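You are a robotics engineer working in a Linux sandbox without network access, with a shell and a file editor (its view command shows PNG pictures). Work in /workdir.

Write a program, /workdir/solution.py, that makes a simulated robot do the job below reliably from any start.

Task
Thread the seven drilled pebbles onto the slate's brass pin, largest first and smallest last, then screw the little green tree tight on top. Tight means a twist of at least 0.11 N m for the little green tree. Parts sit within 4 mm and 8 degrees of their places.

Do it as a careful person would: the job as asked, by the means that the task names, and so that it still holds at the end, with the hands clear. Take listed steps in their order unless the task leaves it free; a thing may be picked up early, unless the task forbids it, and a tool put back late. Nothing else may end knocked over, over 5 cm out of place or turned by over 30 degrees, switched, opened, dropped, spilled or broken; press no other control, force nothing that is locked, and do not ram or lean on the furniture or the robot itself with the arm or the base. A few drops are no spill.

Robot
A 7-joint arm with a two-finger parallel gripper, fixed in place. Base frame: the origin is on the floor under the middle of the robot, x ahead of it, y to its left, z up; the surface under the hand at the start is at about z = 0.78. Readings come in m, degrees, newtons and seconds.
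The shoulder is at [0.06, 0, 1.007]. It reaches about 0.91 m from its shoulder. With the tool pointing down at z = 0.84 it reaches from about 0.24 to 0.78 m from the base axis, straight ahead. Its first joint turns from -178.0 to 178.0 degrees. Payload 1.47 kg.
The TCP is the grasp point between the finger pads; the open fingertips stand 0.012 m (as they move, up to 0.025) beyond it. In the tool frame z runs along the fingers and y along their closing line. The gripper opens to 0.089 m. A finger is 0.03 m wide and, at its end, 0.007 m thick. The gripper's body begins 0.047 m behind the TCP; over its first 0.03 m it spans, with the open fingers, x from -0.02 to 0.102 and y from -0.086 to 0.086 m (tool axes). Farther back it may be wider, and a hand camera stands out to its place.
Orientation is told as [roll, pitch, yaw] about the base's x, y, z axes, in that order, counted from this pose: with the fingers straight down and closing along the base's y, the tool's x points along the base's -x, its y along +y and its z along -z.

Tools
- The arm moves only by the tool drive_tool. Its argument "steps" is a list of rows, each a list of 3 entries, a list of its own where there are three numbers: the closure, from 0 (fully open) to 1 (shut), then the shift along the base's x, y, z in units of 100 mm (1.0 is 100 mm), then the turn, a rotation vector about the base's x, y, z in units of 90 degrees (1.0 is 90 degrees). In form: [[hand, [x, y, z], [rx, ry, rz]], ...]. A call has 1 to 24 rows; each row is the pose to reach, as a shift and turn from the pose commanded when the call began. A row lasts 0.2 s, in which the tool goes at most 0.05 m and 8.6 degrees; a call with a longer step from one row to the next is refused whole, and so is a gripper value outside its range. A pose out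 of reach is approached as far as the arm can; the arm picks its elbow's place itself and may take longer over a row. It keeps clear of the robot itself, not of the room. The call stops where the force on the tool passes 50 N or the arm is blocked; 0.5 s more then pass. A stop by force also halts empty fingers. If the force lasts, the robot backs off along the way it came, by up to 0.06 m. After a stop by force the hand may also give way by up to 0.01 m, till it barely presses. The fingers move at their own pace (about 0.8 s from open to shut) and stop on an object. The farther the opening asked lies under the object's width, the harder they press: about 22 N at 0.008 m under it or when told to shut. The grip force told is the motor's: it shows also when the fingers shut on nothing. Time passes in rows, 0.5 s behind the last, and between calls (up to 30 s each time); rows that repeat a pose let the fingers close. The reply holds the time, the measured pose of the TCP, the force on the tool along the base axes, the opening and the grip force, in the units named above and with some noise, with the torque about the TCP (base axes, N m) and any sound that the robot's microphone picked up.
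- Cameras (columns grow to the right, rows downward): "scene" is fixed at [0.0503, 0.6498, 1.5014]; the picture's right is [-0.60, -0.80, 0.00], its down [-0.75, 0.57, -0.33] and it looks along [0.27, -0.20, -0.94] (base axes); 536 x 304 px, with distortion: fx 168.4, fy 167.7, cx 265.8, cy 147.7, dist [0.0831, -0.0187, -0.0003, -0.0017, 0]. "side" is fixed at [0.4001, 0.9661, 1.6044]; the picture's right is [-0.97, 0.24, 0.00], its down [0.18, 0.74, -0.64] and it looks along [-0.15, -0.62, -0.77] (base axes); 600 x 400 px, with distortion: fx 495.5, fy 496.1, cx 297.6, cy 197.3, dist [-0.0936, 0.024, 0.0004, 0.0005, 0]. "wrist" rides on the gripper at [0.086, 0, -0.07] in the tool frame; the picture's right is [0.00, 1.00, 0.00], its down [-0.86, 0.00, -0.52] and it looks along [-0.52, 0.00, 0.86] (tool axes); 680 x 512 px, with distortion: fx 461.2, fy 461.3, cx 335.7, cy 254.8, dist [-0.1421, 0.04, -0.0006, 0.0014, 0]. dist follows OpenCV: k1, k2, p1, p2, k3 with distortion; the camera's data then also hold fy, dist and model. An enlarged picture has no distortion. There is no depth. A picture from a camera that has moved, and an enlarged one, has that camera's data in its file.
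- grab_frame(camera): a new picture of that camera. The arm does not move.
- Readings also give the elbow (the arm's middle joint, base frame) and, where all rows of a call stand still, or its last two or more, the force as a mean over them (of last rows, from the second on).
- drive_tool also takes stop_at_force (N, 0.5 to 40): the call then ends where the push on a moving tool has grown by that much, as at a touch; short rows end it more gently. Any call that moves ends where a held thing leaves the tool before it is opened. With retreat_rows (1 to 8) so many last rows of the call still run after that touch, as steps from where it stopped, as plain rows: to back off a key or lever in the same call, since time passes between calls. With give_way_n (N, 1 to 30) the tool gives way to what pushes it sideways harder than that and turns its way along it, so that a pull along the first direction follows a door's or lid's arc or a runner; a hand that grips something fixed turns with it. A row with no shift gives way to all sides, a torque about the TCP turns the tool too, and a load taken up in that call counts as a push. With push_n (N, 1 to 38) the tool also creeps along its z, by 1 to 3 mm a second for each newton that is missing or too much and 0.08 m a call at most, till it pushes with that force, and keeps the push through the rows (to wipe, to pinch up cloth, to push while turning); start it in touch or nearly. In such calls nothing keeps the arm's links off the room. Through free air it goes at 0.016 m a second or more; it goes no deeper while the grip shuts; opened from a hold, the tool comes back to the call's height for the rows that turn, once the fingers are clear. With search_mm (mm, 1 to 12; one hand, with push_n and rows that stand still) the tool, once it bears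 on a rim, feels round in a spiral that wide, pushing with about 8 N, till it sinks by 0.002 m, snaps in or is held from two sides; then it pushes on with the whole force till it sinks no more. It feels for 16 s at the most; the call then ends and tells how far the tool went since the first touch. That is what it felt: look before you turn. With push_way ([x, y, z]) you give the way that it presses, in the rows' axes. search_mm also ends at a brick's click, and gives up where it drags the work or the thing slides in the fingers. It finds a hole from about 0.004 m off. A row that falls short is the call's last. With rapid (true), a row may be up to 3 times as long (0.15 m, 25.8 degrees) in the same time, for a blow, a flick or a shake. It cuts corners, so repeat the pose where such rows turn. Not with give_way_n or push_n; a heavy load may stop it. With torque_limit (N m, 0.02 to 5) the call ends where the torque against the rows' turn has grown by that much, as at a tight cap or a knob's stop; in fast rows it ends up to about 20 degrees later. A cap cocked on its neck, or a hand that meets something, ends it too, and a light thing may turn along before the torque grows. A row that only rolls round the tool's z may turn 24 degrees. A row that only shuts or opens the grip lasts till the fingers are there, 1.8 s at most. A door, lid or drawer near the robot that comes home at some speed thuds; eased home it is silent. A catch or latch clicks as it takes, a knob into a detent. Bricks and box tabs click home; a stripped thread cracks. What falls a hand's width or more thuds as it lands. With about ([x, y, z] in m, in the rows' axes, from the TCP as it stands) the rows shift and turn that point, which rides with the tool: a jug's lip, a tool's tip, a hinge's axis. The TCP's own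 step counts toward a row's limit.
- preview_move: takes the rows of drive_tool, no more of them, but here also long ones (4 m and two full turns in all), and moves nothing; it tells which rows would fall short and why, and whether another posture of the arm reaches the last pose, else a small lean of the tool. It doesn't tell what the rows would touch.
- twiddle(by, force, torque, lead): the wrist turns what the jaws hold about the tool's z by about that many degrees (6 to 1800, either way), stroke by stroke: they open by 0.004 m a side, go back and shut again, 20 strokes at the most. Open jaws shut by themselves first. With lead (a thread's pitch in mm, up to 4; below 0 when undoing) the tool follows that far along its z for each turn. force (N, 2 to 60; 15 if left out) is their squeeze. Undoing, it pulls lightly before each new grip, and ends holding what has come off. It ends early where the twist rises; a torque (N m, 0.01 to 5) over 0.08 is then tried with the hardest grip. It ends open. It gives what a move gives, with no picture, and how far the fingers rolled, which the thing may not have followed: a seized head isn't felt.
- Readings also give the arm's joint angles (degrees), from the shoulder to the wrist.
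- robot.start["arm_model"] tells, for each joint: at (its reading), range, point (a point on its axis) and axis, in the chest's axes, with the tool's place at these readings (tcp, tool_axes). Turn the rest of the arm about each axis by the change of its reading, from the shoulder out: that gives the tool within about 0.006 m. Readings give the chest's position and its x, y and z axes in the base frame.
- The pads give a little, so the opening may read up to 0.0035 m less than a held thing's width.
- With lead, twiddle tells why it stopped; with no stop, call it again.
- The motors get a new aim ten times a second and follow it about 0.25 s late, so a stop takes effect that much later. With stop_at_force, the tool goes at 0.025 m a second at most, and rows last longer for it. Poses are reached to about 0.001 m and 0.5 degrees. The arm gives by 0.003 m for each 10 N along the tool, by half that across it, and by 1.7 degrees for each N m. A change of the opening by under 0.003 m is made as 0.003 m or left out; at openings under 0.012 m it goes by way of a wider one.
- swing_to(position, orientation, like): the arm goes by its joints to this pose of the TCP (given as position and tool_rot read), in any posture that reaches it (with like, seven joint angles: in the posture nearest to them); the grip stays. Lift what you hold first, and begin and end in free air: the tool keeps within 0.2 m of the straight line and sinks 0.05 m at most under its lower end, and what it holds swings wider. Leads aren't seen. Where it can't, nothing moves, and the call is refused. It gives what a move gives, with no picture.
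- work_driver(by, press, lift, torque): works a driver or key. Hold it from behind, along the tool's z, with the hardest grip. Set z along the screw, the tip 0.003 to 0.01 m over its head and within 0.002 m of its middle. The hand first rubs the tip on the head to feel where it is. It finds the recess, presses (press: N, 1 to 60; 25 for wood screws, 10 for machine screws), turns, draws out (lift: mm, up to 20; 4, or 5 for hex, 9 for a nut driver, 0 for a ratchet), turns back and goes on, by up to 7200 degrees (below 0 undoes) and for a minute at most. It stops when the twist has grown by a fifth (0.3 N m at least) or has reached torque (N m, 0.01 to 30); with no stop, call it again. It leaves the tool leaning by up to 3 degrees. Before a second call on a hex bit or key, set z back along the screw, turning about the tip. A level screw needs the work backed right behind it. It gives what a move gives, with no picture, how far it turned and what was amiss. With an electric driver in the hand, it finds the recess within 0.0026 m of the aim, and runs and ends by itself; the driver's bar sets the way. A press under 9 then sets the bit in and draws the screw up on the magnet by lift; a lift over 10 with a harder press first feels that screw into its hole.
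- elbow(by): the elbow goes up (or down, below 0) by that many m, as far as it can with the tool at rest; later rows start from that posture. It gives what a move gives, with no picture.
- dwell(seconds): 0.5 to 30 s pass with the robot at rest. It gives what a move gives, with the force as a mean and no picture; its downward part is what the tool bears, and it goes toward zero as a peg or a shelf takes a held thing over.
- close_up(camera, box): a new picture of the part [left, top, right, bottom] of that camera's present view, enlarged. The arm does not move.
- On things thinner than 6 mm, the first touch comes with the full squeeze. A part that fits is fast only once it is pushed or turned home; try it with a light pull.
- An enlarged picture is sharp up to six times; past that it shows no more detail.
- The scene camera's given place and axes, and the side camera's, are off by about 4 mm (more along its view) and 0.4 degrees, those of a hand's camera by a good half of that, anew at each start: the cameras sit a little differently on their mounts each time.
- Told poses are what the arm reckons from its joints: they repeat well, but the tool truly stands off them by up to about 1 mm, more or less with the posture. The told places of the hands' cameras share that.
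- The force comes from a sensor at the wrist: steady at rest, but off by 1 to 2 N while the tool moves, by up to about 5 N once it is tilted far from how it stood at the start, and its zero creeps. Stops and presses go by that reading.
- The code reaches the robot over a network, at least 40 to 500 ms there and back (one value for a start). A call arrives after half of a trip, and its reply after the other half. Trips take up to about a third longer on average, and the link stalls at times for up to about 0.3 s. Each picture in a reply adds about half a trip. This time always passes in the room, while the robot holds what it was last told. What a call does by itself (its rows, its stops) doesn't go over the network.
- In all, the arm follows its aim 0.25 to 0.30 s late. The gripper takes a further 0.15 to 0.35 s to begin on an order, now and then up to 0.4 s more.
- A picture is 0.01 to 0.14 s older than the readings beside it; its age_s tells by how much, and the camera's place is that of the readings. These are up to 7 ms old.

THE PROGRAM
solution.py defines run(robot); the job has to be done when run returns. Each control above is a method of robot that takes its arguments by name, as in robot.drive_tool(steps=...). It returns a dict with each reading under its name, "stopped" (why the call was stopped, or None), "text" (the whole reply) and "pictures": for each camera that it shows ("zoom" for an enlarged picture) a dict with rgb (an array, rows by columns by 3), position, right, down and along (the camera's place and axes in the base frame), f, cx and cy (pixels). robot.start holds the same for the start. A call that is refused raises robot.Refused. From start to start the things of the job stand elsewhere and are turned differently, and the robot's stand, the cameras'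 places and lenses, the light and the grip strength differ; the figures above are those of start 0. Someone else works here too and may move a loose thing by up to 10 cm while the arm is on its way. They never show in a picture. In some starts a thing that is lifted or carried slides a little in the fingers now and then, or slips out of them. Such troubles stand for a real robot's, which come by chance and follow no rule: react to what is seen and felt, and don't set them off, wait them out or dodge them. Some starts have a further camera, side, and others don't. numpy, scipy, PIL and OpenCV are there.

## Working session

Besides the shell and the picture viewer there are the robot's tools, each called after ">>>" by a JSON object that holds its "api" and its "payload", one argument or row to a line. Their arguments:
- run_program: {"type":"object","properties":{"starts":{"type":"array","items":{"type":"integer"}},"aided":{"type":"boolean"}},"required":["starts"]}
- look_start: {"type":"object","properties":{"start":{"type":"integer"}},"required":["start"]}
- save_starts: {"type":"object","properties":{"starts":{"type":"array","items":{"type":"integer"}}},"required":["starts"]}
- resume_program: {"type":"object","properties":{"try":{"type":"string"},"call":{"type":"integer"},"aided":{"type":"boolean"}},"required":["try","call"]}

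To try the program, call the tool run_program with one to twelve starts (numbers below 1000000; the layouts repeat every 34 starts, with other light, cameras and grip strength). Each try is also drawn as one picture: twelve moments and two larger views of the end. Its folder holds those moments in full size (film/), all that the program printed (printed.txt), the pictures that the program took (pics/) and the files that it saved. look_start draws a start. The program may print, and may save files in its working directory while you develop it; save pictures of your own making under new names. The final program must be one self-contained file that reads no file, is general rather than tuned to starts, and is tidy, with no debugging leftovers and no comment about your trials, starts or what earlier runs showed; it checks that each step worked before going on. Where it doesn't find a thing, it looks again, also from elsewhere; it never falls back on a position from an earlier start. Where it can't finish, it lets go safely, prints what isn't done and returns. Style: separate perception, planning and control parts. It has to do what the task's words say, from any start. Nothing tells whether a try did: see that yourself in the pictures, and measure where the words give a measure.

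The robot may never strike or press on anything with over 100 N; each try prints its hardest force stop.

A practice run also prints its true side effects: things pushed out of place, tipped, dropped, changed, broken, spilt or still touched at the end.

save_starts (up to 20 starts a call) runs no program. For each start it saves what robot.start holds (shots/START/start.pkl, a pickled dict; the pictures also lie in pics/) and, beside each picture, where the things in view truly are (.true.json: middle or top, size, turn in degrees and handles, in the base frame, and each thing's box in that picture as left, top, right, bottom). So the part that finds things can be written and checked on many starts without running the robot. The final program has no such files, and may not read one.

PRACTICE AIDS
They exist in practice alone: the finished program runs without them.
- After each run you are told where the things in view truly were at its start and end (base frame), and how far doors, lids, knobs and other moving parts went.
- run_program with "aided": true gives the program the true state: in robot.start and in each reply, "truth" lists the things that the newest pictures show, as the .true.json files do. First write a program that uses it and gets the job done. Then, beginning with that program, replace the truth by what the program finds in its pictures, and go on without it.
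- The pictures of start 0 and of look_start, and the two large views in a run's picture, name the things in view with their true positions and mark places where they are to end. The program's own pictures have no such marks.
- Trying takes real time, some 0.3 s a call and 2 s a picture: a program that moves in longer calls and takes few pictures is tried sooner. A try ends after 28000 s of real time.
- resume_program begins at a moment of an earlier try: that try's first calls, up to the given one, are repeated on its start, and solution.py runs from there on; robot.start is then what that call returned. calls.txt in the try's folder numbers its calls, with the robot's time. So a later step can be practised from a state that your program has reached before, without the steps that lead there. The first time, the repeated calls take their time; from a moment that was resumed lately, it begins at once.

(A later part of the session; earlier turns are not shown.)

```bash
cd /workdir; cat src/f_job.py; cat dev/odd.py; cat dev/build.sh
```

```text
# ---------------------------------------------------------------- the job

LOOK_DOWN = 31.2        # at this lean the wrist camera looks straight down
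ROUND_CROWN = 2 * CROWN_RADIUS + 0.012      # the jaws' opening between strokes
MOST_TURN = 2500        # degrees; the thread is shorter
TIGHT = 0.17            # N m, with a margin over what is asked


class GiveUp(Exception):
    """The job can't be finished."""


class Job:
    def __init__(self, robot):
        self.robot = robot
        self.kinematics = Kinematics(robot.start)
        self.arm = Arm(robot)
        self.camera = Camera(robot, self.arm)
        self.scene = Scene(self.kinematics.shoulder)
        self.planner = Planner(self.kinematics, self.scene)
        self.tight = False

    def do(self):
        self.persist(self.survey)
        self.persist(self.calibrate)
        for kind in KINDS:
            self.persist(self.thread, kind)
        self.persist(self.fit_tree)

    def persist(self, step, *arguments):
        """Repeats a step till it works, each time from a free hand and a known slate."""
        self.planner.tried, self.planner.drags = [], 0
        for _ in range(16):
            try:
                dbg('==', step.__name__, *[a.name for a in arguments])
                self.free_hand()
                if self.scene.pin_lost:
                    self.find_slate()
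                return step(*arguments)
            except (Trouble, self.robot.Refused) as trouble:
                dbg('!! trouble:', trouble)
                reason = trouble
        raise GiveUp(reason)

    # -------- getting about

    def rise(self):
        """Straight up to travelling height."""
        goal = at_height(self.arm.tcp, self.planner.travel_height(self.arm.pose))
        if self.arm.tcp[2] < goal[2] - 0.003 and not self.arm.move(goal, step=0.03):
            posture = self.kinematics.solve(goal, self.arm.axes, self.arm.joints, margin=2.0)
            risen = posture is not None and self.swing(posture)
            if not risen and self.arm.tcp[2] < goal[2] - HEADROOM + 0.008:
                raise Trouble("the hand can't rise")

    def travel(self, pose, posture):
        """Over all things to a pose in free air, by way of easy postures if need be."""
        self.rise()
        if not self.arm.held and self.arm.closure > 0:
            self.arm.jaws(FULL_OPENING)
        exact = self.kinematics.solve(pose.tcp, pose.axes, posture)
        posture = posture if exact is None else exact
        for hubs in ([], [self.arm.tcp], [pose.tcp], [self.arm.tcp, pose.tcp]):
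            if all(self.swing_through(self.planner.hub(point)) for point in hubs) and self.swing_through(posture, pose):
                return
        raise Trouble("the arm found no way")

    def swing_through(self, posture, pose=None):
        way = self.planner.route(self.arm.joints, posture, hand_spheres(self.arm.opening),
                                 self.scene.top() + 0.018, 0.04 if self.arm.held else 0.12)
        dbg('!! no route' if way is None else '   route %d' % len(way))
        return way is not None and all(self.swing(joints, pose if joints is way[-1] else None) for joints in way)

    def swing(self, joints, pose=None, halvings=4):
        """To a posture, in shorter swings where the robot refuses a long one; False if it refuses those too."""
        try:
            self.arm.swing(*((pose.tcp, pose.axes) if pose else self.kinematics.forward(joints)[:2]), joints)
            return True
        except self.robot.Refused:
            dbg('!! refused', halvings)
            return (halvings > 0 and self.swing((self.arm.joints + joints) / 2, None, halvings - 1)
                    and self.swing(joints, pose, halvings - 1))

    def aim_camera(self, place, aside=0.0, lean=LOOK_DOWN):
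        """Brings the camera to a place, the hand turned aside from the arm; False if that can't be done."""
        pose = pose_with(self.camera.mount, place, self.kinematics.radial(place) + aside, lean)
        for posture in self.kinematics.postures(pose.tcp, pose.az, pose.lean)[:1]:
            try:
                self.travel(pose, posture)
                return True
            except Trouble:
                pass
        return False

    def look_down_on(self, point, height):
        """Brings the camera over a point, or as near to that as the arm reaches; False if that can't be done."""
        inward = -heading(self.kinematics.radial(point))
        return any(self.aim_camera(at_height(point, height) + shift * inward) for shift in (0, 0.06, -0.06, 0.12))

    # -------- looking

    def overviews(self, focus):
        """Views from above, in a fan round the robot; each next pair lies nearest to the azimuth focus()."""
        columns = [focus() + 30 * k for k in range(-5, 7)]
        for _ in range(7):
            column = min(columns, key=lambda az: abs(wrap(az - focus())))
            columns.remove(column)
            out = level_distance(self.arm.tcp, self.kinematics.shoulder) > 0.56
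            for radius in (0.72, 0.48) if out else (0.48, 0.72):
                if self.aim_camera(at_height(self.kinematics.shoulder, 1.2) + radius * heading(column)):
                    yield self.camera.whole()

    def survey(self):
        """Finds the slate, the pebbles and the tree, and maps the clutter round them."""
        scene, start, slate = self.scene, self.kinematics.radial(self.arm.tcp), (0.0, None)

        def sure():
            return [thing for thing in scene.loose.values() if thing.sure]

        def focus():
            return self.kinematics.radial(np.mean([thing.place for thing in sure()], axis=0)) if sure() else start

        for count, view in enumerate(self.overviews(focus), 1):
            scene.ground.add(view)
            scene.note(view, view.position, 0.38)
            slate = max([slate] + find_slates(view, view.position, 0.38), key=lambda found: found[0])
            found, least = (sure(), 1.1) if count < 8 else (scene.loose, 0.8)
            if len(found) == len(scene.wanted()) and slate[0] > least and count % 2 == 0 and count >= 4:
                break
        if slate[1] is None:
            raise GiveUp("the slate is nowhere to be seen")
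        scene.pin = slate[1]
        dbg('   slate', slate)
        scene.bench_places = [thing.place for thing in sure()] + [at_height(scene.pin, BENCH_Z)]
        scene.ground.mark_clutter(scene.cairn_columns() + [column for thing in sure() for column in thing.columns()])

    def calibrate(self):
        """Measures how the camera sits on the hand, and the pin's place, from looks at the pin's tip."""
        scene, sightings = self.scene, []
        for aside, lean, height, offset in ((0, LOOK_DOWN, 0.25, 0.06), (45, 20, 0.16, 0), (45, 49, 0.17, 0.04),
                                            (45, 49, 0.17, -0.04), (-45, 49, 0.17, 0), (-45, 20, 0.19, -0.05)):
            place = scene.pin + height * UP + offset * heading(self.kinematics.radial(scene.pin) + aside + 90)
            if self.aim_camera(place, aside, lean):
                self.arm.feel()
                view = self.sight_pin(0.012 if sightings else 0.02)
                sightings.append((view, scene.pin))
        if len(sightings) < 4:
            raise Trouble("the pin can't be seen from enough sides")
        *self.camera.correction, scene.pin = fit_mount(sightings)
        dbg('   pin', scene.pin)

    def sight_pin(self, half=0.006):
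        """Updates the pin's place from a close look, which it returns."""
        view = self.camera.close_up(self.scene.pin, half + 0.006)
        tip = find_pin(view, self.scene.pin, half)
        self.scene.pin_lost = tip is None
        if tip is None:
            raise Trouble("the pin isn't where it was")
        dbg('   pin moved', (tip - self.scene.pin) * 1000)
        self.scene.pin = tip
        return view

    def views_round(self, point):
        """Views from above: first over point, then in a fan."""
        if self.aim_camera(at_height(point, 1.2)):
            yield self.camera.whole()
        yield from self.overviews(lambda: self.kinematics.radial(point))

    def find_slate(self):
        """Looks for the slate again, first where it stood."""
        height = self.scene.pin[2]
        for view in self.views_round(self.scene.pin):
            for _, place in sorted(find_slates(view, view.position, 0.3), key=lambda found: -found[0]):
                self.scene.pin = at_height(place, height)
                try:
                    if self.look_down_on(place, height + 0.24):
                        return self.sight_pin(0.028)
                except Trouble:
                    continue
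        raise GiveUp("the slate is nowhere to be seen")

    def leads(self, name):
        """Places where a thing may be: first where it lay, then what the views round there suggest."""
        scene = self.scene
        if name in scene.loose:
            yield scene.loose[name].place
        for view in self.views_round(scene.last_seen.get(name, scene.pin)):
            yield from (thing.place for thing in scene.note(view, view.position, 0.38) if thing.name == name)
            yield from (stray.place for stray in scene.strays(view, view.position, 0.3, name))

    def locate(self, name):
        """A thing as a look straight down on it shows it: lying ready to be taken, or as a stray."""
        scene, looked = self.scene, []
        for place in self.leads(name):
            if all(level_distance(place, other) > 0.03 for other in looked) and self.look_down_on(place, 1.1):
                looked.append(place)
                scene.loose.pop(name, None)
                view = self.camera.close_up(place, 0.13)
                scene.note(view, place, 0.13)
                if name in scene.loose:
                    return scene.loose[name]
                for stray in scene.strays(view, place, 0.1, name):
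                    return stray
        raise GiveUp(f"the {name} one is nowhere to be seen")

    # -------- taking and putting down

    def take(self, name):
        """Grips a loose thing so that it can go onto the pin, and gives it as it lay."""
        thing = self.locate(name)
        grasp = None if isinstance(thing, Stray) else self.planner.grasp(thing, self.arm.joints)
        if grasp is None:
            self.scene.loose.pop(name, None)
            self.scene.last_seen[name] = thing.place
            self.draw_clear(thing if isinstance(thing, Stray) else Stray(thing.place))
            raise Trouble("it lies awkwardly")
        dbg('   grasp', grasp.pose.tcp, 'aside %.0f lean %.0f width %.4f' % (wrap(grasp.pose.az - self.kinematics.radial(grasp.pose.tcp)), grasp.pose.lean, grasp.width), np.round(grasp.joints))
        self.planner.tried.append(grasp)
        thing = self.grip(thing, grasp)
        if not grasp.fits_pin:
            raise Trouble("it has to be taken anew at a handier place")
        return thing

    def draw_clear(self, stray):
        """Lays the shut fingertips on a stray and draws it aside, so that it topples or slides free."""
        arm = self.arm
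        pose, posture, stroke = self.planner.drag(stray, arm.joints)
        self.planner.drags += 1
        dbg('!! drag', stray, pose, stroke)
        if pose is None:
            raise Trouble("there is no way to get at it")
        self.travel(pose.at(self.planner.travel_height(pose)), posture)
        arm.jaws(0.0)
        if arm.move(pose.tcp + 0.065 * UP, step=0.005, stop_at_force=3):
            arm.move(pose.tcp - 0.018 * UP, step=0.002, stop_at_force=2)
        arm.wipe(stroke, 3)
        self.rise()

    def grip(self, thing, planned):
        """Goes down to a thing, looks at it once more from close by, and shuts the jaws on it; gives it as seen."""
        arm = self.arm
        self.travel(planned.pose.at(self.planner.travel_height(planned.pose)), planned.joints)
        arm.jaws(planned.opening)
        arm.go(planned.pose.tcp + 0.06 * UP, step=0.006, stop_at_force=6)
        seen = thing.found_again(self.camera.close_up(thing.place, 0.075))
        dbg_thing(thing.name, seen)
        if seen is None or level_distance(seen.place, thing.place) > 0.012 or abs(seen.yaw - thing.yaw) > 20:
            raise Trouble("it isn't where it was")
        grasp = planned.following(thing, seen)
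        arm.go(grasp.pose.at(grasp.pose.tcp[2] + 0.05), step=0.01)
        arm.go(grasp.pose, step=0.005, stop_at_force=6)
        arm.jaws(grasp.width - 0.009)
        if abs(arm.opening - grasp.width) > 0.005:
            raise Trouble("the jaws didn't close on it")
        del self.scene.loose[thing.name]
        arm.held = grasp
        arm.set_jaws(0.0)
        return seen

    def free_hand(self):
        """Sets what the hand holds down on a free place, else where it lay, and loosens the jaws."""
        arm, grasp = self.arm, self.arm.held
        if grasp:
            self.rise()
            pose, posture = self.planner.set_down(grasp, arm.joints)
            if pose is None:
                pose, posture = grasp.pose, grasp.joints
            self.travel(pose.at(self.planner.travel_height(pose)), posture)
            arm.move(pose.tcp - 0.001 * UP, step=0.005, stop_at_force=5)
            self.scene.last_seen[self.scene.wanted()[0]] = pose.tcp
        if arm.reading["grip_force"] > 3:
            self.let_go()

    def let_go(self):
        self.arm.held = None
        self.arm.jaws(self.arm.opening + JAW_ROOM)

    # -------- onto the pin

    def carry_to_pin(self, bottom, lean, landing, past):
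        """Carries the held thing beside the pin and measures the pin there.

        bottom is the thing's underside and past a point next to it, both in the tool frame.
        """
        self.rise()
        pose, posture = self.planner.over_pin(bottom, lean, landing, self.arm.held.opening, self.arm.joints)
        if pose is None:
            raise Trouble("the pin is out of reach")
        self.travel(self.planner.sighting(pose.at(self.planner.travel_height(pose)), self.camera.mount, past), posture)
        self.arm.feel()
        self.sight_pin()

    def slide_down(self, bottom, landing):
        """Lowers the held thing, easing off where it rubs sideways; gives the height at which it stops."""
        arm, stalls = self.arm, 0
        free_force = arm.feel()
        for _ in range(40):
            before = arm.point(bottom)[2]
            depth = self.scene.pin[2] - before
            drop = min(0.008 if depth < 0.022 else 0.035, before - landing + 0.006)
            force = 3.5 + (2.5 * stalls if depth > 0.009 else 0)
            stopped = not arm.move(arm.tcp - drop * UP, step=0.002 if depth < 0.022 else 0.005, rest=2,
                                   stop_at_force=force)
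            height, push = arm.point(bottom)[2], arm.force - free_force
            dbg('   slide depth %.1f to land %.1f' % (1000 * (self.scene.pin[2] - height), 1000 * (height - landing)), push)
            stalls = stalls + 1 if stopped and before - height < 0.001 else 0
            if stalls == (3 if depth > 0.009 else 1) or height < landing + (0.002 if stopped else -0.004):
                break
            sideways = np.hypot(*push[:2])
            if sideways > 0.9:
                arm.go(arm.tcp + 0.0005 * at_height(push, 0) / sideways)
        return height

    def thread(self, kind):
        """Puts a pebble onto the stack; one that got lost may have fallen down the pin already."""
        scene = self.scene
        lost = kind.name in scene.last_seen and kind.name not in scene.loose
        if not (lost and self.is_threaded(kind)):
            self.lower_onto_pin(self.take(kind.name))
            self.let_go()
            self.rise()
            self.arm.jaws(FULL_OPENING)
            if self.uppermost(kind) not in (kind, None):
                raise Trouble("the pebble doesn't lie on the stack")
        scene.stacked.append(kind)

    def is_threaded(self, kind):
        if not self.look_down_on(self.scene.pin, self.scene.pin[2] + 0.16):
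            return False
        self.sight_pin(0.012)
        return self.uppermost(kind) is kind

    def uppermost(self, expected):
        """The kind of pebble that the camera, over the pin, sees on top of the stack; None if it sees none."""
        level = self.scene.level()
        view = self.camera.close_up(at_height(self.scene.pin, level), 0.055)
        pebble = match_outline(view, at_height(self.scene.pin, level + expected.height), level)
        dbg('   on the stack', expected.name, pebble and (pebble.kind.name, round(pebble.score, 2)))
        return pebble and pebble.kind

    def lower_onto_pin(self, pebble):
        arm, kind, landing = self.arm, pebble.kind, self.scene.level()
        bottom = arm.offset(at_height(pebble.place, BENCH_Z)) * [1, 0, 1]
        front = (kind.extent(arm.pose.az - pebble.yaw) / 2 + 0.012) * heading(arm.pose.az) + kind.height / 2 * UP
        front = arm.axes.T @ front
        for _ in range(3):
            self.carry_to_pin(bottom, THREAD_LEAN, landing, bottom + front)
            bottom = self.line_up(bottom)
            if abs(self.slide_down(bottom, landing) - landing - 0.002) < 0.010:
                return
            dbg('!! not down')
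        raise Trouble("the pebble doesn't go down the pin")

    def line_up(self, bottom):
        """Holds the hole's lower end just over the pin, and gives where in the hand a look down it shows it."""
        arm, pin = self.arm, self.scene.pin
        for look in range(5):
            view = self.camera.close_up(arm.point(bottom), 0.024)
            seen = find_hole(view, arm.point(bottom))
            if seen is None:
                break
            bottom, before = view.in_hand(seen), bottom
            dbg('   hole shift %.1f off pin' % (1000 * np.linalg.norm(bottom - before)), (arm.point(bottom) - pin)[:2] * 1000)
            if look > 0 and np.linalg.norm(bottom - before) < 0.0013:
                return bottom
            arm.bring(bottom, at_height(pin, arm.point(bottom)[2]))
            arm.bring(bottom, pin + 0.013 * UP, step=0.005)
        raise Trouble("the held pebble's hole isn't to be seen")

    # -------- the tree

    def fit_tree(self):
        if not self.scene.tree_on_pin:
            self.seat_tree()
        self.screw_tree()

    def seat_tree(self):
        """Turns the tree upright and stands its nut on the pin's end."""
        arm, scene = self.arm, self.scene
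        tree = self.take(TREE)
        base = arm.offset(tree.along(-NUT_LENGTH / 2)) * [1, 0, 1]
        lean = arm.pose.lean + 90 - TREE_SLOPE
        back = -tool_axes(0, lean).T @ heading(0)
        self.carry_to_pin(base, lean, scene.pin[2] - NUT_ENTRY, base + (NUT_RADIUS + 0.007) * back)
        way = heading(arm.pose.az)
        for along in (0, 0, 0.0015, -0.0015, 0.003, -0.003):
            view = self.camera.close_up(arm.point(base), 0.025)
            seen = find_held_nut(view, arm.point(base), arm.pose.az)
            if seen is None:
                raise Trouble("the held nut isn't to be seen")
            base = view.in_hand(seen) * [1, 0, 1]
            arm.bring(base, at_height(scene.pin, arm.point(base)[2]) + along * way)
            height = self.slide_down(base, scene.pin[2] - NUT_ENTRY - 0.003)
            if self.feels_caught(way):
                break
            base = base + (scene.pin[2] - height) * arm.axes.T @ UP     # it stood on the pin's tip
            arm.go(arm.tcp + 0.012 * UP)
        else:
            raise Trouble("the nut didn't go onto the pin")
        arm.held = None
        arm.jaws(2 * CROWN_RADIUS + JAW_ROOM)
        scene.tree_on_pin = True
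        arm.go(arm.tcp - 0.06 * way, step=0.02)

    def feels_caught(self, way):
        """Whether the held nut, lifted a little, meets the pin to both sides; if so it is left in the middle."""
        arm = self.arm
        arm.go(arm.tcp + 0.002 * UP)
        start, free_force, ends = arm.tcp, arm.feel(), []
        for side in (1, -1):
            stopped = not arm.move(start + side * 0.003 * way, step=0.0005, rest=2, stop_at_force=2)
            push = -side * (arm.force - free_force) @ way
            dbg('   probe', side, stopped, round(push, 1), (arm.measured()[0] - start) @ way * 1000)
            if not stopped and push < 1.2:
                return False
            ends.append(arm.tcp)
        arm.go(np.mean(ends, axis=0))
        arm.move(arm.tcp - 0.002 * UP, step=0.0005, stop_at_force=2)
        return True

    def screw_tree(self):
        """Turns the tree by its crown, stroke by stroke, till it is tight."""
        arm, scene = self.arm, self.scene
        plan = self.planner.strokes(scene.pin[2] - NUT_ENTRY + NUT_LENGTH / 2 + CROWN_AT - 0.002)
        if plan is None:
            raise GiveUp("the tree's crown is out of reach")
        pose, posture, sweep = plan
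        dbg('   strokes lean', pose.lean, sweep)
        self.travel(pose.at(self.planner.travel_height(pose)), posture)
        if not shows_crown(self.camera.close_up(pose.tcp, 0.05), pose.tcp):
            scene.tree_on_pin = False
            scene.last_seen[TREE] = scene.pin
            raise Trouble("the tree doesn't stand on the pin")
        arm.set_jaws(ROUND_CROWN + 0.01)
        arm.go(pose, step=0.005, stop_at_force=4)
        seated = False
        for _ in range(MOST_TURN // sweep):
            if seated:
                self.tight, seated = self.tighten(pose, sweep)
            else:
                self.grip_crown()
                seated = not arm.move(Pose(pose.tcp - 0.0004 * UP, pose.az - sweep, pose.lean), torque_limit=0.09)
            arm.jaws(ROUND_CROWN)
            arm.move(pose)
            if self.tight:
                return
        raise GiveUp("the tree doesn't come tight")

    def grip_crown(self):
        self.arm.jaws(0.0)
        if abs(self.arm.opening - 2 * CROWN_RADIUS) > 0.006:
            raise Trouble("the jaws didn't close on the crown")

    def tighten(self, pose, sweep):
        """One stroke in small steps, bearing down so that the slate stays; gives (tight, seated)."""
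        arm = self.arm
        free_twist = arm.twist(5)
        self.grip_crown()
        pressed = pose.tcp - 0.004 * UP
        arm.go(pressed)
        for turn in range(8, sweep + 1, 8):
            arm.go(Pose(pressed, pose.az - turn, pose.lean), turn=4)
            twist = arm.twist(3) - free_twist
            dbg('   twist %.3f turn %.0f' % (twist, turn), arm.force)
            if twist > TIGHT:
                return True, True
        return False, twist > 0.03

    def withdraw(self):
        """Puts down what the hand holds, if need be right where it is, and leaves the hand high over all things."""
        for attempt in range(4):
            try:
                if self.arm.held and attempt >= 2:
                    self.arm.move(at_height(self.arm.tcp, BENCH_Z), step=0.005, stop_at_force=4)
                    self.let_go()
                self.free_hand()
                self.rise()
                self.swing_through(self.planner.hub(self.arm.tcp))
                return
            except (Trouble, self.robot.Refused) as trouble:
                print(f"While withdrawing, {trouble}.")


def run(robot):
    job = Job(robot)
    try:
        job.do()
        print("Done: the pebbles are on the pin and the tree is tight.")
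    except GiveUp as reason:
        missing = ", ".join(job.scene.wanted()) or "nothing"
        print(f"Not done, as {reason}. Not on the pin: {missing}. The tree is not screwed tight.")
    job.withdraw()
    dbg_end(job)


def misplace(job, name, mode, rng):
    arm, scene, P = job.arm, job.scene, job.planner
    thing = job.locate(name); home = thing.place
    if isinstance(thing, Stray): return
    cols = scene.cairn_columns() + scene.loose_columns(but=name)
    if mode in ('edge', 'down'):
        gs = [tree_grasp(thing, thing.yaw + 180, -35, False)] if name == TREE else [pebble_grasp(thing, thing.yaw + t, -35) for t in (90, 270)]
        g, q = P.cheapest([(P.crowding(g.pose, g.opening, cols), g.pose, g) for g in gs], arm.joints)
        if g is None: mode = 'rim'
        else: g = replace(g, joints=q)
    if mode not in ('edge', 'down'): g = P.grasp(thing, arm.joints)
    if g is None: return
    thing = job.grip(thing, g); g = arm.held
    mid = arm.offset(thing.place - (0 if name == TREE else thing.kind.height / 2) * UP)
    job.rise()
    opts = []
    for _ in range(60):
        az = rng.uniform(0, 360); lean = g.pose.lean; way = heading(az)
        half = 0.02 if name == TREE else thing.kind.width / 2
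        hand = az + 180 + rng.uniform(-70, 70)
        if mode == 'slate': p = at_height(scene.pin, SLATE_TOP + (0.024 if name == TREE else 0.013)) + ((0.045 if scene.stacked else 0.012) + half * 0.6) * way
        elif mode == 'rim': p = at_height(scene.pin, SLATE_TOP + (0.024 if name == TREE else 0.013)) + rng.uniform(0.068, 0.078) * way
        elif mode == 'other':
            o = [t for n, t in scene.loose.items() if n != TREE]
            if not o: mode = 'rim'; continue
            o = o[rng.integers(len(o))]; p = at_height(o.place, BENCH_Z + 0.031) + (o.kind.radius(az - o.yaw) + 0.006) * way
        else:
            sp = [s for s in P.bench_spots() if P.room_round(s) > 0.07]; p = sp[rng.integers(len(sp))]
            lean = {'edge': 55, 'down': 65, 'up': lean + 80}[mode]
            p = at_height(p, BENCH_Z + {'edge': half, 'down': 0.044, 'up': 0.033}[mode] - 0.002)
        pose = pose_with(mid, p, hand, lean)
        if mode == 'up': pose = pose.at(pose.tcp[2] + 0.03); lean = 70
        opts.append((P.crowding(pose.at(pose.tcp[2] + 0.004), g.opening, scene.cairn_columns() + scene.loose_columns()) + rng.uniform(0, 2), pose, pose))
    pose, q = P.cheapest(opts, arm.joints)
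    if pose is None: return
    job.travel(pose.at(P.travel_height(pose)), q)
    arm.move(pose, step=0.005, stop_at_force=3)
    job.let_go(); job.rise()
    _truth.pop('little green tree' if name == TREE else name + ' drilled pebble', None)
    job.look_down_on(pose.tcp, 1.1); job.camera.whole()
    t = _truth.get('little green tree' if name == TREE else name + ' drilled pebble')
    dbg('!! MISPLACED', name, mode, t and (t['centre'], t['tilt'], 'from pin %.3f' % level_distance(t['centre'], scene.pin)), 'view', len(_views) - 1)
    scene.last_seen[name] = home


_persist = Job.persist
def persist(self, step, *a):
    if step.__name__ in ('thread', 'fit_tree'):
        name = a[0].name if a else TREE
        rng = np.random.default_rng(int(abs(self.scene.pin[0]) * 1e3) * 10 + len(self.scene.stacked))
        mode = rng.choice(['down', 'down', 'slate', 'rim'] if name == TREE else ['slate', 'rim', 'other'] + ['edge'] * (name != 'grey'))
        try: misplace(self, name, mode, rng)
        except (Trouble, self.robot.Refused, ValueError) as t: dbg('!! misplace failed', t)
    return _persist(self, step, *a)
Job.persist = persist
#!/bin/bash
cd /workdir
if [ "$1" = final ]; then cat src/head.py src/[a-z]_*.py | grep -v -E '^\s*dbg(_[a-z]+)?\(' > solution.py
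else cat src/head.py dev/quiet.py src/[a-z]_*.py > solution.py; fi
python3 -m py_compile solution.py && wc -l solution.py
```

```bash
cd /workdir; cat dev/quiet.py; ls runs/027_start4 | head -20; grep -nE '^(!!|==)|pin moved|   pin |   slate' runs/027_start12/log.txt | cut -c1-170 | head -60
```

```text
import builtins, pickle
_log = open('log.txt', 'w'); _views = []; _truth = {}
np.set_printoptions(precision=4, suppress=True, linewidth=200)
def dbg(*a): builtins.print(*a, file=_log, flush=True)
def dbg_move(tag, o, extra=''):
    dbg(tag, o['t'], o['position'], o['tool_rot'], 'F', o['wrist_force'], 'M', o['moment'], 'op', o['opening'], 'q', [round(q) for q in o['joint angles']], extra if len(extra) else '', (o['stopped'] or '')[:70], 'OUT' if 'out of reach' in o['text'] else '', ' '.join('SOUND ' + w for w in ('thud', 'crack', 'click', 'clatter') if w in o['text']))
def dbg_view(view, o, drift):
    import sys
    f = sys._getframe(3)
    for t in o.get('truth') or []: _truth[t['name']] = t
    _views.append(dict(tag=f.f_code.co_name, line=f.f_lineno, position=view.position, axes=view.axes, hidden=view.hidden, hand=view.hand, told=view.picture['position'], tcp=o['position'], rot=o['tool_rot'], opening=o['opening'], truth=o.get('truth'), t=o['t']))
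    dbg('view', len(_views) - 1, f.f_code.co_name, o['t'], 'drift', np.round(drift, 1))
    pickle.dump(_views, open('views.pkl', 'wb'))
def dbg_thing(name, thing):
    if thing is None: return dbg('   not seen', name)
    t = _truth.get('little green tree' if name == 'tree' else name + ' drilled pebble')
    err = '' if t is None else 'err %s yaw %.0f tilt %s z %s' % (np.round((thing.place - t['centre'])[:2] * 1000, 1), wrap(thing.yaw - t['yaw'], 180), t['tilt'], t['centre'][2])
    dbg('   seen', name, thing.place, 'yaw %.0f score %.2f' % (thing.yaw, thing.score), err)
def dbg_end(job): dbg('END', job.scene.wanted(), job.tight, job.arm.reading['t'])
calls.txt
film
film.png
log.txt
pics
printed.txt
solution.py
views.pkl
1:== survey
3:!! refused 4
6:!! refused 4
8:!! refused 3
10:!! refused 2
12:!! refused 1
14:!! refused 0
18:!! refused 4
19:!! refused 3
21:!! refused 2
23:!! refused 1
25:!! refused 0
29:!! refused 4
30:!! refused 3
32:!! refused 2
33:!! refused 1
35:!! refused 0
41:!! refused 4
42:!! refused 3
44:!! refused 2
45:!! refused 1
47:!! refused 0
72:   slate (1.4029040336608887, array([0.4562, 0.5242, 0.9345]))
73:== calibrate
78:   pin score 0.81 [0.453  0.5234 0.9335] slant 0.24
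79:   pin moved [-3.2 -0.8  0. ]
84:   pin score 0.00 [0.438  0.5084 0.9335] slant 0.00
85:!! trouble: the pin isn't where it was
86:== calibrate
93:   pin score 0.77 [0.4255 0.4636 0.9335] slant 0.00
94:   pin moved [-0.2 -0.5  0. ]
99:   pin score 0.80 [0.425  0.4639 0.9335] slant 0.24
100:   pin moved [-0.5  0.3  0. ]
105:   pin score 0.81 [0.4257 0.4628 0.9335] slant 0.00
106:   pin moved [ 0.7 -1.1  0. ]
111:   pin score 0.82 [0.425  0.4644 0.9335] slant 0.23
112:   pin moved [-0.7  1.6  0. ]
117:   pin score 0.83 [0.4265 0.4643 0.9335] slant 0.24
118:   pin moved [ 1.5 -0.1  0. ]
124:   pin score 0.83 [0.4261 0.464  0.9335] slant 0.01
125:   pin moved [-0.4 -0.3  0. ]
130:   pin score 0.84 [0.4243 0.4631 0.9335] slant 0.26
131:   pin moved [-1.8 -0.9  0. ]
133:   pin [0.4257 0.464  0.9346]
150:!! misplace failed it slipped out of the fingers
151:== thread grey
156:   pin score 0.80 [0.426  0.4642 0.9336] slant 0.01
157:   pin moved [0.3 0.2 0. ]
188:   pin score 0.81 [0.4258 0.4641 0.9336] slant 0.44
189:   pin moved [-0.2 -0.1  0. ]
255:!! MISPLACED red other ([0.135, 0.429, 0.798], 30, 'from pin 0.293') view 27
256:== thread red
260:   pin score 0.85 [0.4256 0.4636 0.9336] slant 0.00
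261:   pin moved [-0.2 -0.5  0. ]
285:!! drag Stray(place=array([0.1363, 0.4316, 0.801 ]), edge=None) Pose(tcp=array([0.1363, 0.4316, 0.8329]), az=90, lean=0) [-0.    -0.045  0.   ]
294:!! trouble: it lies awkwardly
295:== thread red
301:   pin score 0.85 [0.426  0.464  0.9336] slant 0.01
302:   pin moved [0.4 0.4 0. ]
317:!! drag Stray(place=array([0.1338, 0.4279, 0.801 ]), edge=None) Pose(tcp=array([0.1338, 0.4279, 0.8329]), az=90, lean=0) [-0.    -0.045  0.   ]
```

```bash
cd /workdir; grep -n -B25 -A3 'MISPLACED tree' runs/027_start20/log.txt | cut -c1-220; cat runs/027_start4/printed.txt | tail -20 | cut -c1-300
```

```text
1640-swing 1749.6 [0.3371, 0.322, 0.9948] [0.1, 31.1, -130.5] F [0.1, 0.1, 0.2] M [0.0, 0.01, -0.02] op 0.0888 q [48, -29, 1, 152, 1, 26, -1] [ 49. -29.   0. 152.  -0.  26.  -0.]   
1641-view 212 locate 1749.6 drift [ 0.   0.3 -0.8]
1642-   seen tree [0.3608 0.3493 0.7982] yaw -114 score 0.91 err [0.8 2.3] yaw 0 tilt 80 z 0.799
1643-   cheapest 1.23
1644-   route 1
1645-swing 1754.0 [0.3663, 0.3623, 0.9889] [0.1, -9.9, 65.9] F [-0.2, -0.1, 0.3] M [0.01, -0.04, 0.01] op 0.0888 q [43, -7, 5, 123, 4, 54, 160] [ 48.  -7.   0. 123.   4.  54. 160.]   
1646-drive 1756.3 [0.3662, 0.3624, 0.9889] [0.0, -9.9, 66.0] F [-0.1, -0.1, 0.3] M [0.01, -0.03, 0.0] op 0.0417 q [43, -7, 5, 123, 4, 54, 160]    
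1647-drive 1762.0 [0.3665, 0.3623, 0.8676] [0.1, -9.9, 66.0] F [0.0, 0.1, 0.4] M [-0.01, -0.02, 0.0] op 0.0417 q [43, 3, 6, 134, 5, 34, 159] {'stop_at_force': 6}   
1648-view 213 grip 1762.0 drift [-0.8  0.5 -0.3]
1649-   seen tree [0.3604 0.3479 0.7982] yaw -114 score 0.89 err [0.4 0.9] yaw 0 tilt 80 z 0.799
1650-drive 1763.5 [0.3659, 0.3609, 0.8576] [0.0, -10.0, 66.5] F [0.1, 0.0, 0.2] M [0.01, -0.01, 0.01] op 0.0417 q [43, 4, 6, 135, 5, 32, 158]    
1651-drive 1766.5 [0.3659, 0.3608, 0.8075] [0.0, -10.0, 66.5] F [-0.2, 0.1, 0.3] M [-0.01, -0.05, 0.01] op 0.0417 q [47, 11, 2, 136, 6, 23, 157] {'stop_at_force': 6}   
1652-drive 1768.5 [0.3659, 0.3609, 0.8077] [0.0, -9.9, 66.5] F [-0.3, 0.3, 0.5] M [-0.03, -0.04, -0.01] op 0.0252 q [47, 11, 2, 136, 6, 23, 157]    
1653-drive 1770.8 [0.3658, 0.3608, 0.9902] [0.0, -10.0, 66.5] F [0.0, 0.1, -0.5] M [0.0, -0.03, -0.01] op 0.0252 q [46, -7, 2, 124, 4, 54, 160]    
1654-   cheapest 0.69
1655-   route 1
1656-swing 1773.5 [0.3036, 0.498, 0.9894] [-0.1, -10.0, 164.9] F [0.0, 0.0, -0.5] M [0.01, -0.02, 0.03] op 0.0252 q [58, 18, 2, 91, 9, 74, 73] [60. 18.  0. 91. 10. 75. 72.]   
1657-drive 1779.0 [0.3039, 0.4975, 0.8717] [-0.1, -10.0, 164.8] F [-0.3, 0.2, -0.4] M [-0.02, -0.05, 0.03] op 0.0252 q [58, 23, 3, 102, 10, 57, 70] {'stop_at_force': 3}   
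1658-drive 1781.3 [0.3038, 0.498, 0.8367] [-0.1, -10.0, 164.8] F [-0.3, 0.1, -0.3] M [-0.01, -0.06, 0.03] op 0.0252 q [58, 26, 3, 104, 10, 53, 69] {'stop_at_force': 3}   
1659-drive 1783.0 [0.3038, 0.498, 0.8369] [-0.1, -10.0, 164.8] F [-0.1, 0.1, 0.5] M [-0.01, -0.05, 0.03] op 0.0417 q [58, 26, 3, 104, 10, 53, 69]    
1660-drive 1785.0 [0.3042, 0.4975, 0.9891] [-0.1, -10.0, 164.8] F [-0.3, 0.2, 0.5] M [-0.03, -0.08, 0.03] op 0.0417 q [57, 18, 4, 91, 9, 74, 73]    SOUND thud
1661-drive 1786.9 [0.3042, 0.4974, 0.9892] [-0.1, -10.0, 164.8] F [-0.3, 0.2, 0.5] M [-0.03, -0.08, 0.03] op 0.0888 q [57, 18, 4, 91, 9, 74, 73]    
1662-   route 1
1663-swing 1789.2 [0.2879, 0.4642, 0.9946] [0.2, 31.5, -116.1] F [0.2, 0.2, 0.2] M [-0.02, 0.01, 0.01] op 0.0888 q [63, -10, 1, 136, 0, 22, 0] [ 64. -10.  -0. 136.  -0.  23.  -0.]   
1664-view 214 misplace 1789.2 drift [-0.5 -0.  -0.6]
1665:!! MISPLACED tree rim ([-0.023, 0.118, 0.159], 80, 'from pin 0.581') view 214
1666-== fit_tree
1667-   route 1
1668-swing 1790.9 [0.337, 0.3208, 1.0955] [-0.2, 31.2, -130.9] F [-0.1, 0.4, 0.5] M [-0.06, 0.0, -0.03] op 0.0888 q [48, -34, 1, 139, 1, 44, -1] [ 49. -34.   0. 139.  -0.  44.  -0.]   
Not done, as it lies awkwardly. Not on the pin: tree. The tree is not screwed tight.
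```

```bash
cd /workdir; n=$(grep -n 'MISPLACED tree' runs/027_start4/log.txt | cut -d: -f1); sed -n "$((n)),$((n+75))p" runs/027_start4/log.txt | cut -c1-210
```

```text
!! MISPLACED tree rim ([0.384, 0.35, 0.815], 180, 'from pin 0.105') view 173
== fit_tree
   route 1
swing 1556.2 [0.4423, 0.5333, 1.0952] [-0.1, 31.1, -125.9] F [1.3, -0.6, -0.5] M [0.13, 0.13, 0.1] op 0.0888 q [49, 12, 6, 93, -2, 44, 1] [54. 12. -0. 93. -0. 43.  0.]   
view 174 views_round 1556.2 drift [-0.3 -0.2  0.5]
   seen tree [0.3693 0.3751 0.7982] yaw -43 score 0.47 err [-14.7  25.1] yaw -65 tilt 180 z 0.815
   route 1
swing 1559.2 [0.3458, 0.3456, 0.9956] [0.0, 31.1, -129.6] F [1.4, -0.6, -0.2] M [0.1, 0.16, 0.1] op 0.0888 q [50, -24, 0, 148, 0, 25, 0] [ 50. -24.   0. 148.  -0.  24.  -0.]   
view 175 locate 1559.2 drift [-0.2 -0.3  0.2]
   strays [([0.381, 0.352], None, True), ([0.374, 0.451], None, True)]
   cheapest 0.21
!! drag Stray(place=array([0.3813, 0.3521, 0.813 ]), edge=None) Pose(tcp=array([0.3813, 0.3521, 0.8329]), az=30, lean=0) [ 0.039  -0.0225  0.    ]
   route 1
swing 1561.8 [0.3813, 0.3524, 0.9891] [-0.1, 0.0, -150.0] F [1.5, -0.5, -0.2] M [0.08, 0.22, 0.0] op 0.0888 q [46, 1, 2, 113, 0, 67, 18] [ 47.   1.   1. 113.  -0.  67.  18.]   
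drive 1564.3 [0.3811, 0.3525, 0.989] [-0.1, 0.0, -149.9] F [1.5, -0.5, 0.0] M [0.07, 0.23, 0.0] op 0.0 q [46, 0, 2, 113, 0, 67, 18]    
drive 1569.1 [0.3809, 0.3521, 0.8982] [-0.1, 0.0, -149.9] F [1.6, -0.4, -0.1] M [0.06, 0.26, 0.01] op 0.0 q [45, 6, 3, 122, 0, 52, 18] {'stop_at_force': 3}   
drive 1572.7 [0.3811, 0.3527, 0.8745] [-0.1, 0.0, -149.9] F [1.6, -0.4, 0.0] M [0.05, 0.24, 0.01] op 0.0 q [45, 8, 3, 124, 0, 48, 18] {'stop_at_force': 2} stopped in row 14: the force on the tool changed by as 
drive 1576.8 [0.4205, 0.33, 0.8776] [-0.1, 0.0, -149.9] F [2.1, -1.0, 2.3] M [0.09, 0.28, 0.03] op 0.0 q [42, 10, 1, 121, 0, 50, 12] {'push_n': 3, 'push_way': [0, 0, -1]}   
drive 1578.6 [0.4197, 0.3296, 0.9881] [-0.1, 0.1, -149.9] F [1.6, -0.6, -0.4] M [0.1, 0.24, 0.01] op 0.0 q [41, 3, 2, 110, 0, 67, 12]    
!! trouble: it lies awkwardly
== fit_tree
drive 1580.4 [0.4197, 0.3296, 0.9879] [-0.1, 0.0, -149.9] F [1.5, -0.7, -0.3] M [0.1, 0.24, 0.01] op 0.0159 q [41, 3, 2, 110, 0, 67, 12]    
drive 1582.6 [0.4197, 0.3296, 0.9879] [-0.1, 0.0, -149.9] F [1.5, -0.6, -0.2] M [0.1, 0.23, 0.01] op 0.0888 q [41, 3, 2, 110, 0, 67, 12]    
   route 1
swing 1584.2 [0.3561, 0.324, 1.0951] [-0.1, 31.4, -132.5] F [1.1, -0.9, -0.1] M [0.15, 0.12, 0.1] op 0.0888 q [47, -31, 1, 137, 1, 43, 0] [ 48. -31.   0. 136.  -0.  43.  -0.]   
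view 176 views_round 1584.2 drift [-0.1 -0.1  0.1]
   strays [([0.384, 0.347], None, True)]
   route 1
swing 1586.6 [0.3591, 0.3188, 0.9952] [-0.1, 31.2, -133.1] F [1.2, -0.8, -0.1] M [0.14, 0.14, 0.11] op 0.0888 q [46, -26, 1, 150, 1, 25, -1] [ 47. -27.   0. 150.  -0.  25.  -0.]   
view 177 locate 1586.6 drift [-0.2 -0.3 -0. ]
   strays [([0.384, 0.347], None, True)]
   cheapest 0.22
!! drag Stray(place=array([0.3837, 0.3465, 0.813 ]), edge=None) Pose(tcp=array([0.3837, 0.3465, 0.8329]), az=30, lean=0) [ 0.039  -0.0225  0.    ]
   route 1
swing 1589.2 [0.3841, 0.3466, 0.9882] [0.0, 0.0, -149.8] F [1.6, -0.6, -0.1] M [0.1, 0.24, 0.0] op 0.0888 q [43, 0, 4, 113, 0, 67, 17] [ 46.   0.   1. 113.  -0.  67.  17.]   
drive 1591.8 [0.384, 0.3466, 0.9882] [0.0, 0.0, -149.8] F [1.4, -0.4, 0.0] M [0.08, 0.22, 0.0] op 0.0 q [43, 0, 4, 113, 0, 67, 17]    
drive 1596.7 [0.3838, 0.3467, 0.8979] [0.0, 0.0, -149.8] F [1.3, -0.8, 0.0] M [0.13, 0.19, 0.01] op 0.0 q [42, 6, 5, 122, -1, 52, 17] {'stop_at_force': 3}   
drive 1600.3 [0.3835, 0.3471, 0.8745] [0.0, 0.0, -149.8] F [1.8, -0.7, -0.1] M [0.11, 0.27, -0.01] op 0.0 q [42, 8, 5, 124, -1, 48, 18] {'stop_at_force': 2} stopped in row 14: the force on the tool changed by a
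drive 1604.3 [0.4228, 0.324, 0.8741] [0.0, 0.0, -149.8] F [1.5, -0.6, -0.2] M [0.1, 0.23, 0.01] op 0.0 q [39, 10, 3, 121, -1, 49, 12] {'push_n': 3, 'push_way': [0, 0, -1]}   
drive 1606.2 [0.4225, 0.3236, 0.9884] [0.0, 0.0, -149.8] F [1.5, -0.7, -0.2] M [0.11, 0.22, -0.01] op 0.0 q [38, 2, 4, 111, 0, 67, 12]    
!! trouble: it lies awkwardly
== fit_tree
drive 1608.2 [0.4225, 0.3237, 0.9883] [0.0, 0.0, -149.8] F [1.5, -0.6, -0.3] M [0.09, 0.23, 0.0] op 0.0159 q [38, 2, 4, 111, 0, 67, 12]    
drive 1610.4 [0.4225, 0.3237, 0.9883] [0.0, 0.0, -149.8] F [1.5, -0.6, -0.2] M [0.1, 0.23, 0.0] op 0.0888 q [38, 2, 4, 111, 0, 67, 12]    
   route 1
swing 1612.1 [0.3586, 0.3184, 1.0952] [0.1, 31.1, -132.9] F [1.2, -0.6, -0.2] M [0.1, 0.14, 0.1] op 0.0888 q [46, -31, 1, 137, 1, 43, -1] [ 47. -31.   0. 137.  -0.  43.  -0.]   
view 178 views_round 1612.1 drift [ 0.3 -0.4 -0.2]
   strays [([0.384, 0.345], None, True)]
   route 1
swing 1614.5 [0.3591, 0.3185, 0.9955] [0.0, 31.0, -133.0] F [1.4, -0.8, -0.1] M [0.13, 0.17, 0.11] op 0.0888 q [45, -26, 2, 150, 2, 25, -2] [ 47. -27.   0. 150.  -0.  25.  -0.]   
view 179 locate 1614.5 drift [-0.4  0.5  0.1]
   strays [([0.384, 0.347], None, True)]
   cheapest 0.20
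!! drag Stray(place=array([0.3845, 0.3473, 0.813 ]), edge=None) Pose(tcp=array([0.3845, 0.3473, 0.8329]), az=60, lean=0) [-0.0225 -0.039   0.    ]
   route 1
swing 1617.1 [0.3844, 0.3477, 0.9885] [-0.1, -0.2, -120.0] F [1.5, -0.8, -0.3] M [0.14, 0.23, 0.01] op 0.0888 q [46, 0, 1, 113, 0, 67, -13] [ 47.   0.  -0. 113.  -0.  67. -13.]   
drive 1619.7 [0.3847, 0.3469, 0.9891] [-0.1, -0.1, -120.1] F [1.5, -0.8, -0.2] M [0.14, 0.22, 0.01] op 0.0 q [46, 0, 1, 113, 0, 67, -13]    
drive 1624.5 [0.3843, 0.3477, 0.898] [-0.1, -0.2, -120.1] F [1.6, -0.6, 0.0] M [0.1, 0.24, 0.0] op 0.0 q [46, 6, 1, 122, 0, 52, -13] {'stop_at_force': 3}   
drive 1628.1 [0.3845, 0.3477, 0.8745] [-0.1, -0.1, -120.0] F [1.4, -0.8, 0.1] M [0.12, 0.21, 0.01] op 0.0 q [45, 8, 2, 124, 0, 49, -13] {'stop_at_force': 2} stopped in row 14: the force on the tool changed by a
drive 1632.3 [0.3624, 0.3083, 0.8781] [-0.1, -0.1, -120.1] F [1.3, -1.3, 2.4] M [0.13, 0.21, 0.01] op 0.0 q [44, 0, 1, 133, 0, 47, -14] {'push_n': 3, 'push_way': [0, 0, -1]}   
drive 1634.1 [0.3614, 0.308, 0.9879] [-0.1, -0.1, -120.1] F [1.6, -0.8, -0.1] M [0.12, 0.24, -0.01] op 0.0 q [44, -8, 2, 122, 0, 66, -15]    
!! trouble: it lies awkwardly
== fit_tree
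drive 1635.9 [0.3614, 0.308, 0.9877] [-0.1, -0.1, -120.1] F [1.6, -0.7, -0.1] M [0.11, 0.24, -0.01] op 0.0159 q [44, -8, 2, 122, 0, 66, -15]    
drive 1638.3 [0.3615, 0.308, 0.9877] [-0.1, -0.1, -120.1] F [1.6, -0.7, -0.1] M [0.11, 0.24, -0.01] op 0.0888 q [44, -8, 2, 122, 0, 66, -15]    
   route 1
swing 1639.8 [0.3589, 0.3201, 1.0959] [0.4, 31.3, -133.2] F [1.3, -0.9, 0.2] M [0.13, 0.14, 0.12] op 0.0888 q [46, -31, 1, 137, 0, 43, 0] [ 47. -31.   0. 137.  -0.  43.  -0.]   
view 180 views_round 1639.8 drift [-0.6  0.1  0.5]
   seen tree [0.3681 0.3221 0.7982] yaw 57 score 0.83 err [ 0.1 -2.9] yaw 48 tilt 135 z 0.816
   route 1
swing 1642.1 [0.3425, 0.2947, 0.9958] [-0.1, 31.5, -133.8] F [1.3, -0.9, 0.1] M [0.12, 0.16, 0.11] op 0.0888 q [45, -33, 1, 155, 1, 27, -1] [ 46. -33.   0. 155.  -0.  27.  -0.]   
view 181 locate 1642.1 drift [-0.4  0.2  0.5]
   seen tree [0.369  0.3238 0.7982] yaw 57 score 0.76 err [ 1.  -1.2] yaw 48 tilt 135 z 0.816
   cheapest 0.24
   grasp [0.3612 0.3119 0.808 ] aside 11 lean -10 width 0.0254 [ 47.   0.  -0. 111.  -2.  78.  -9.]
   route 1
```

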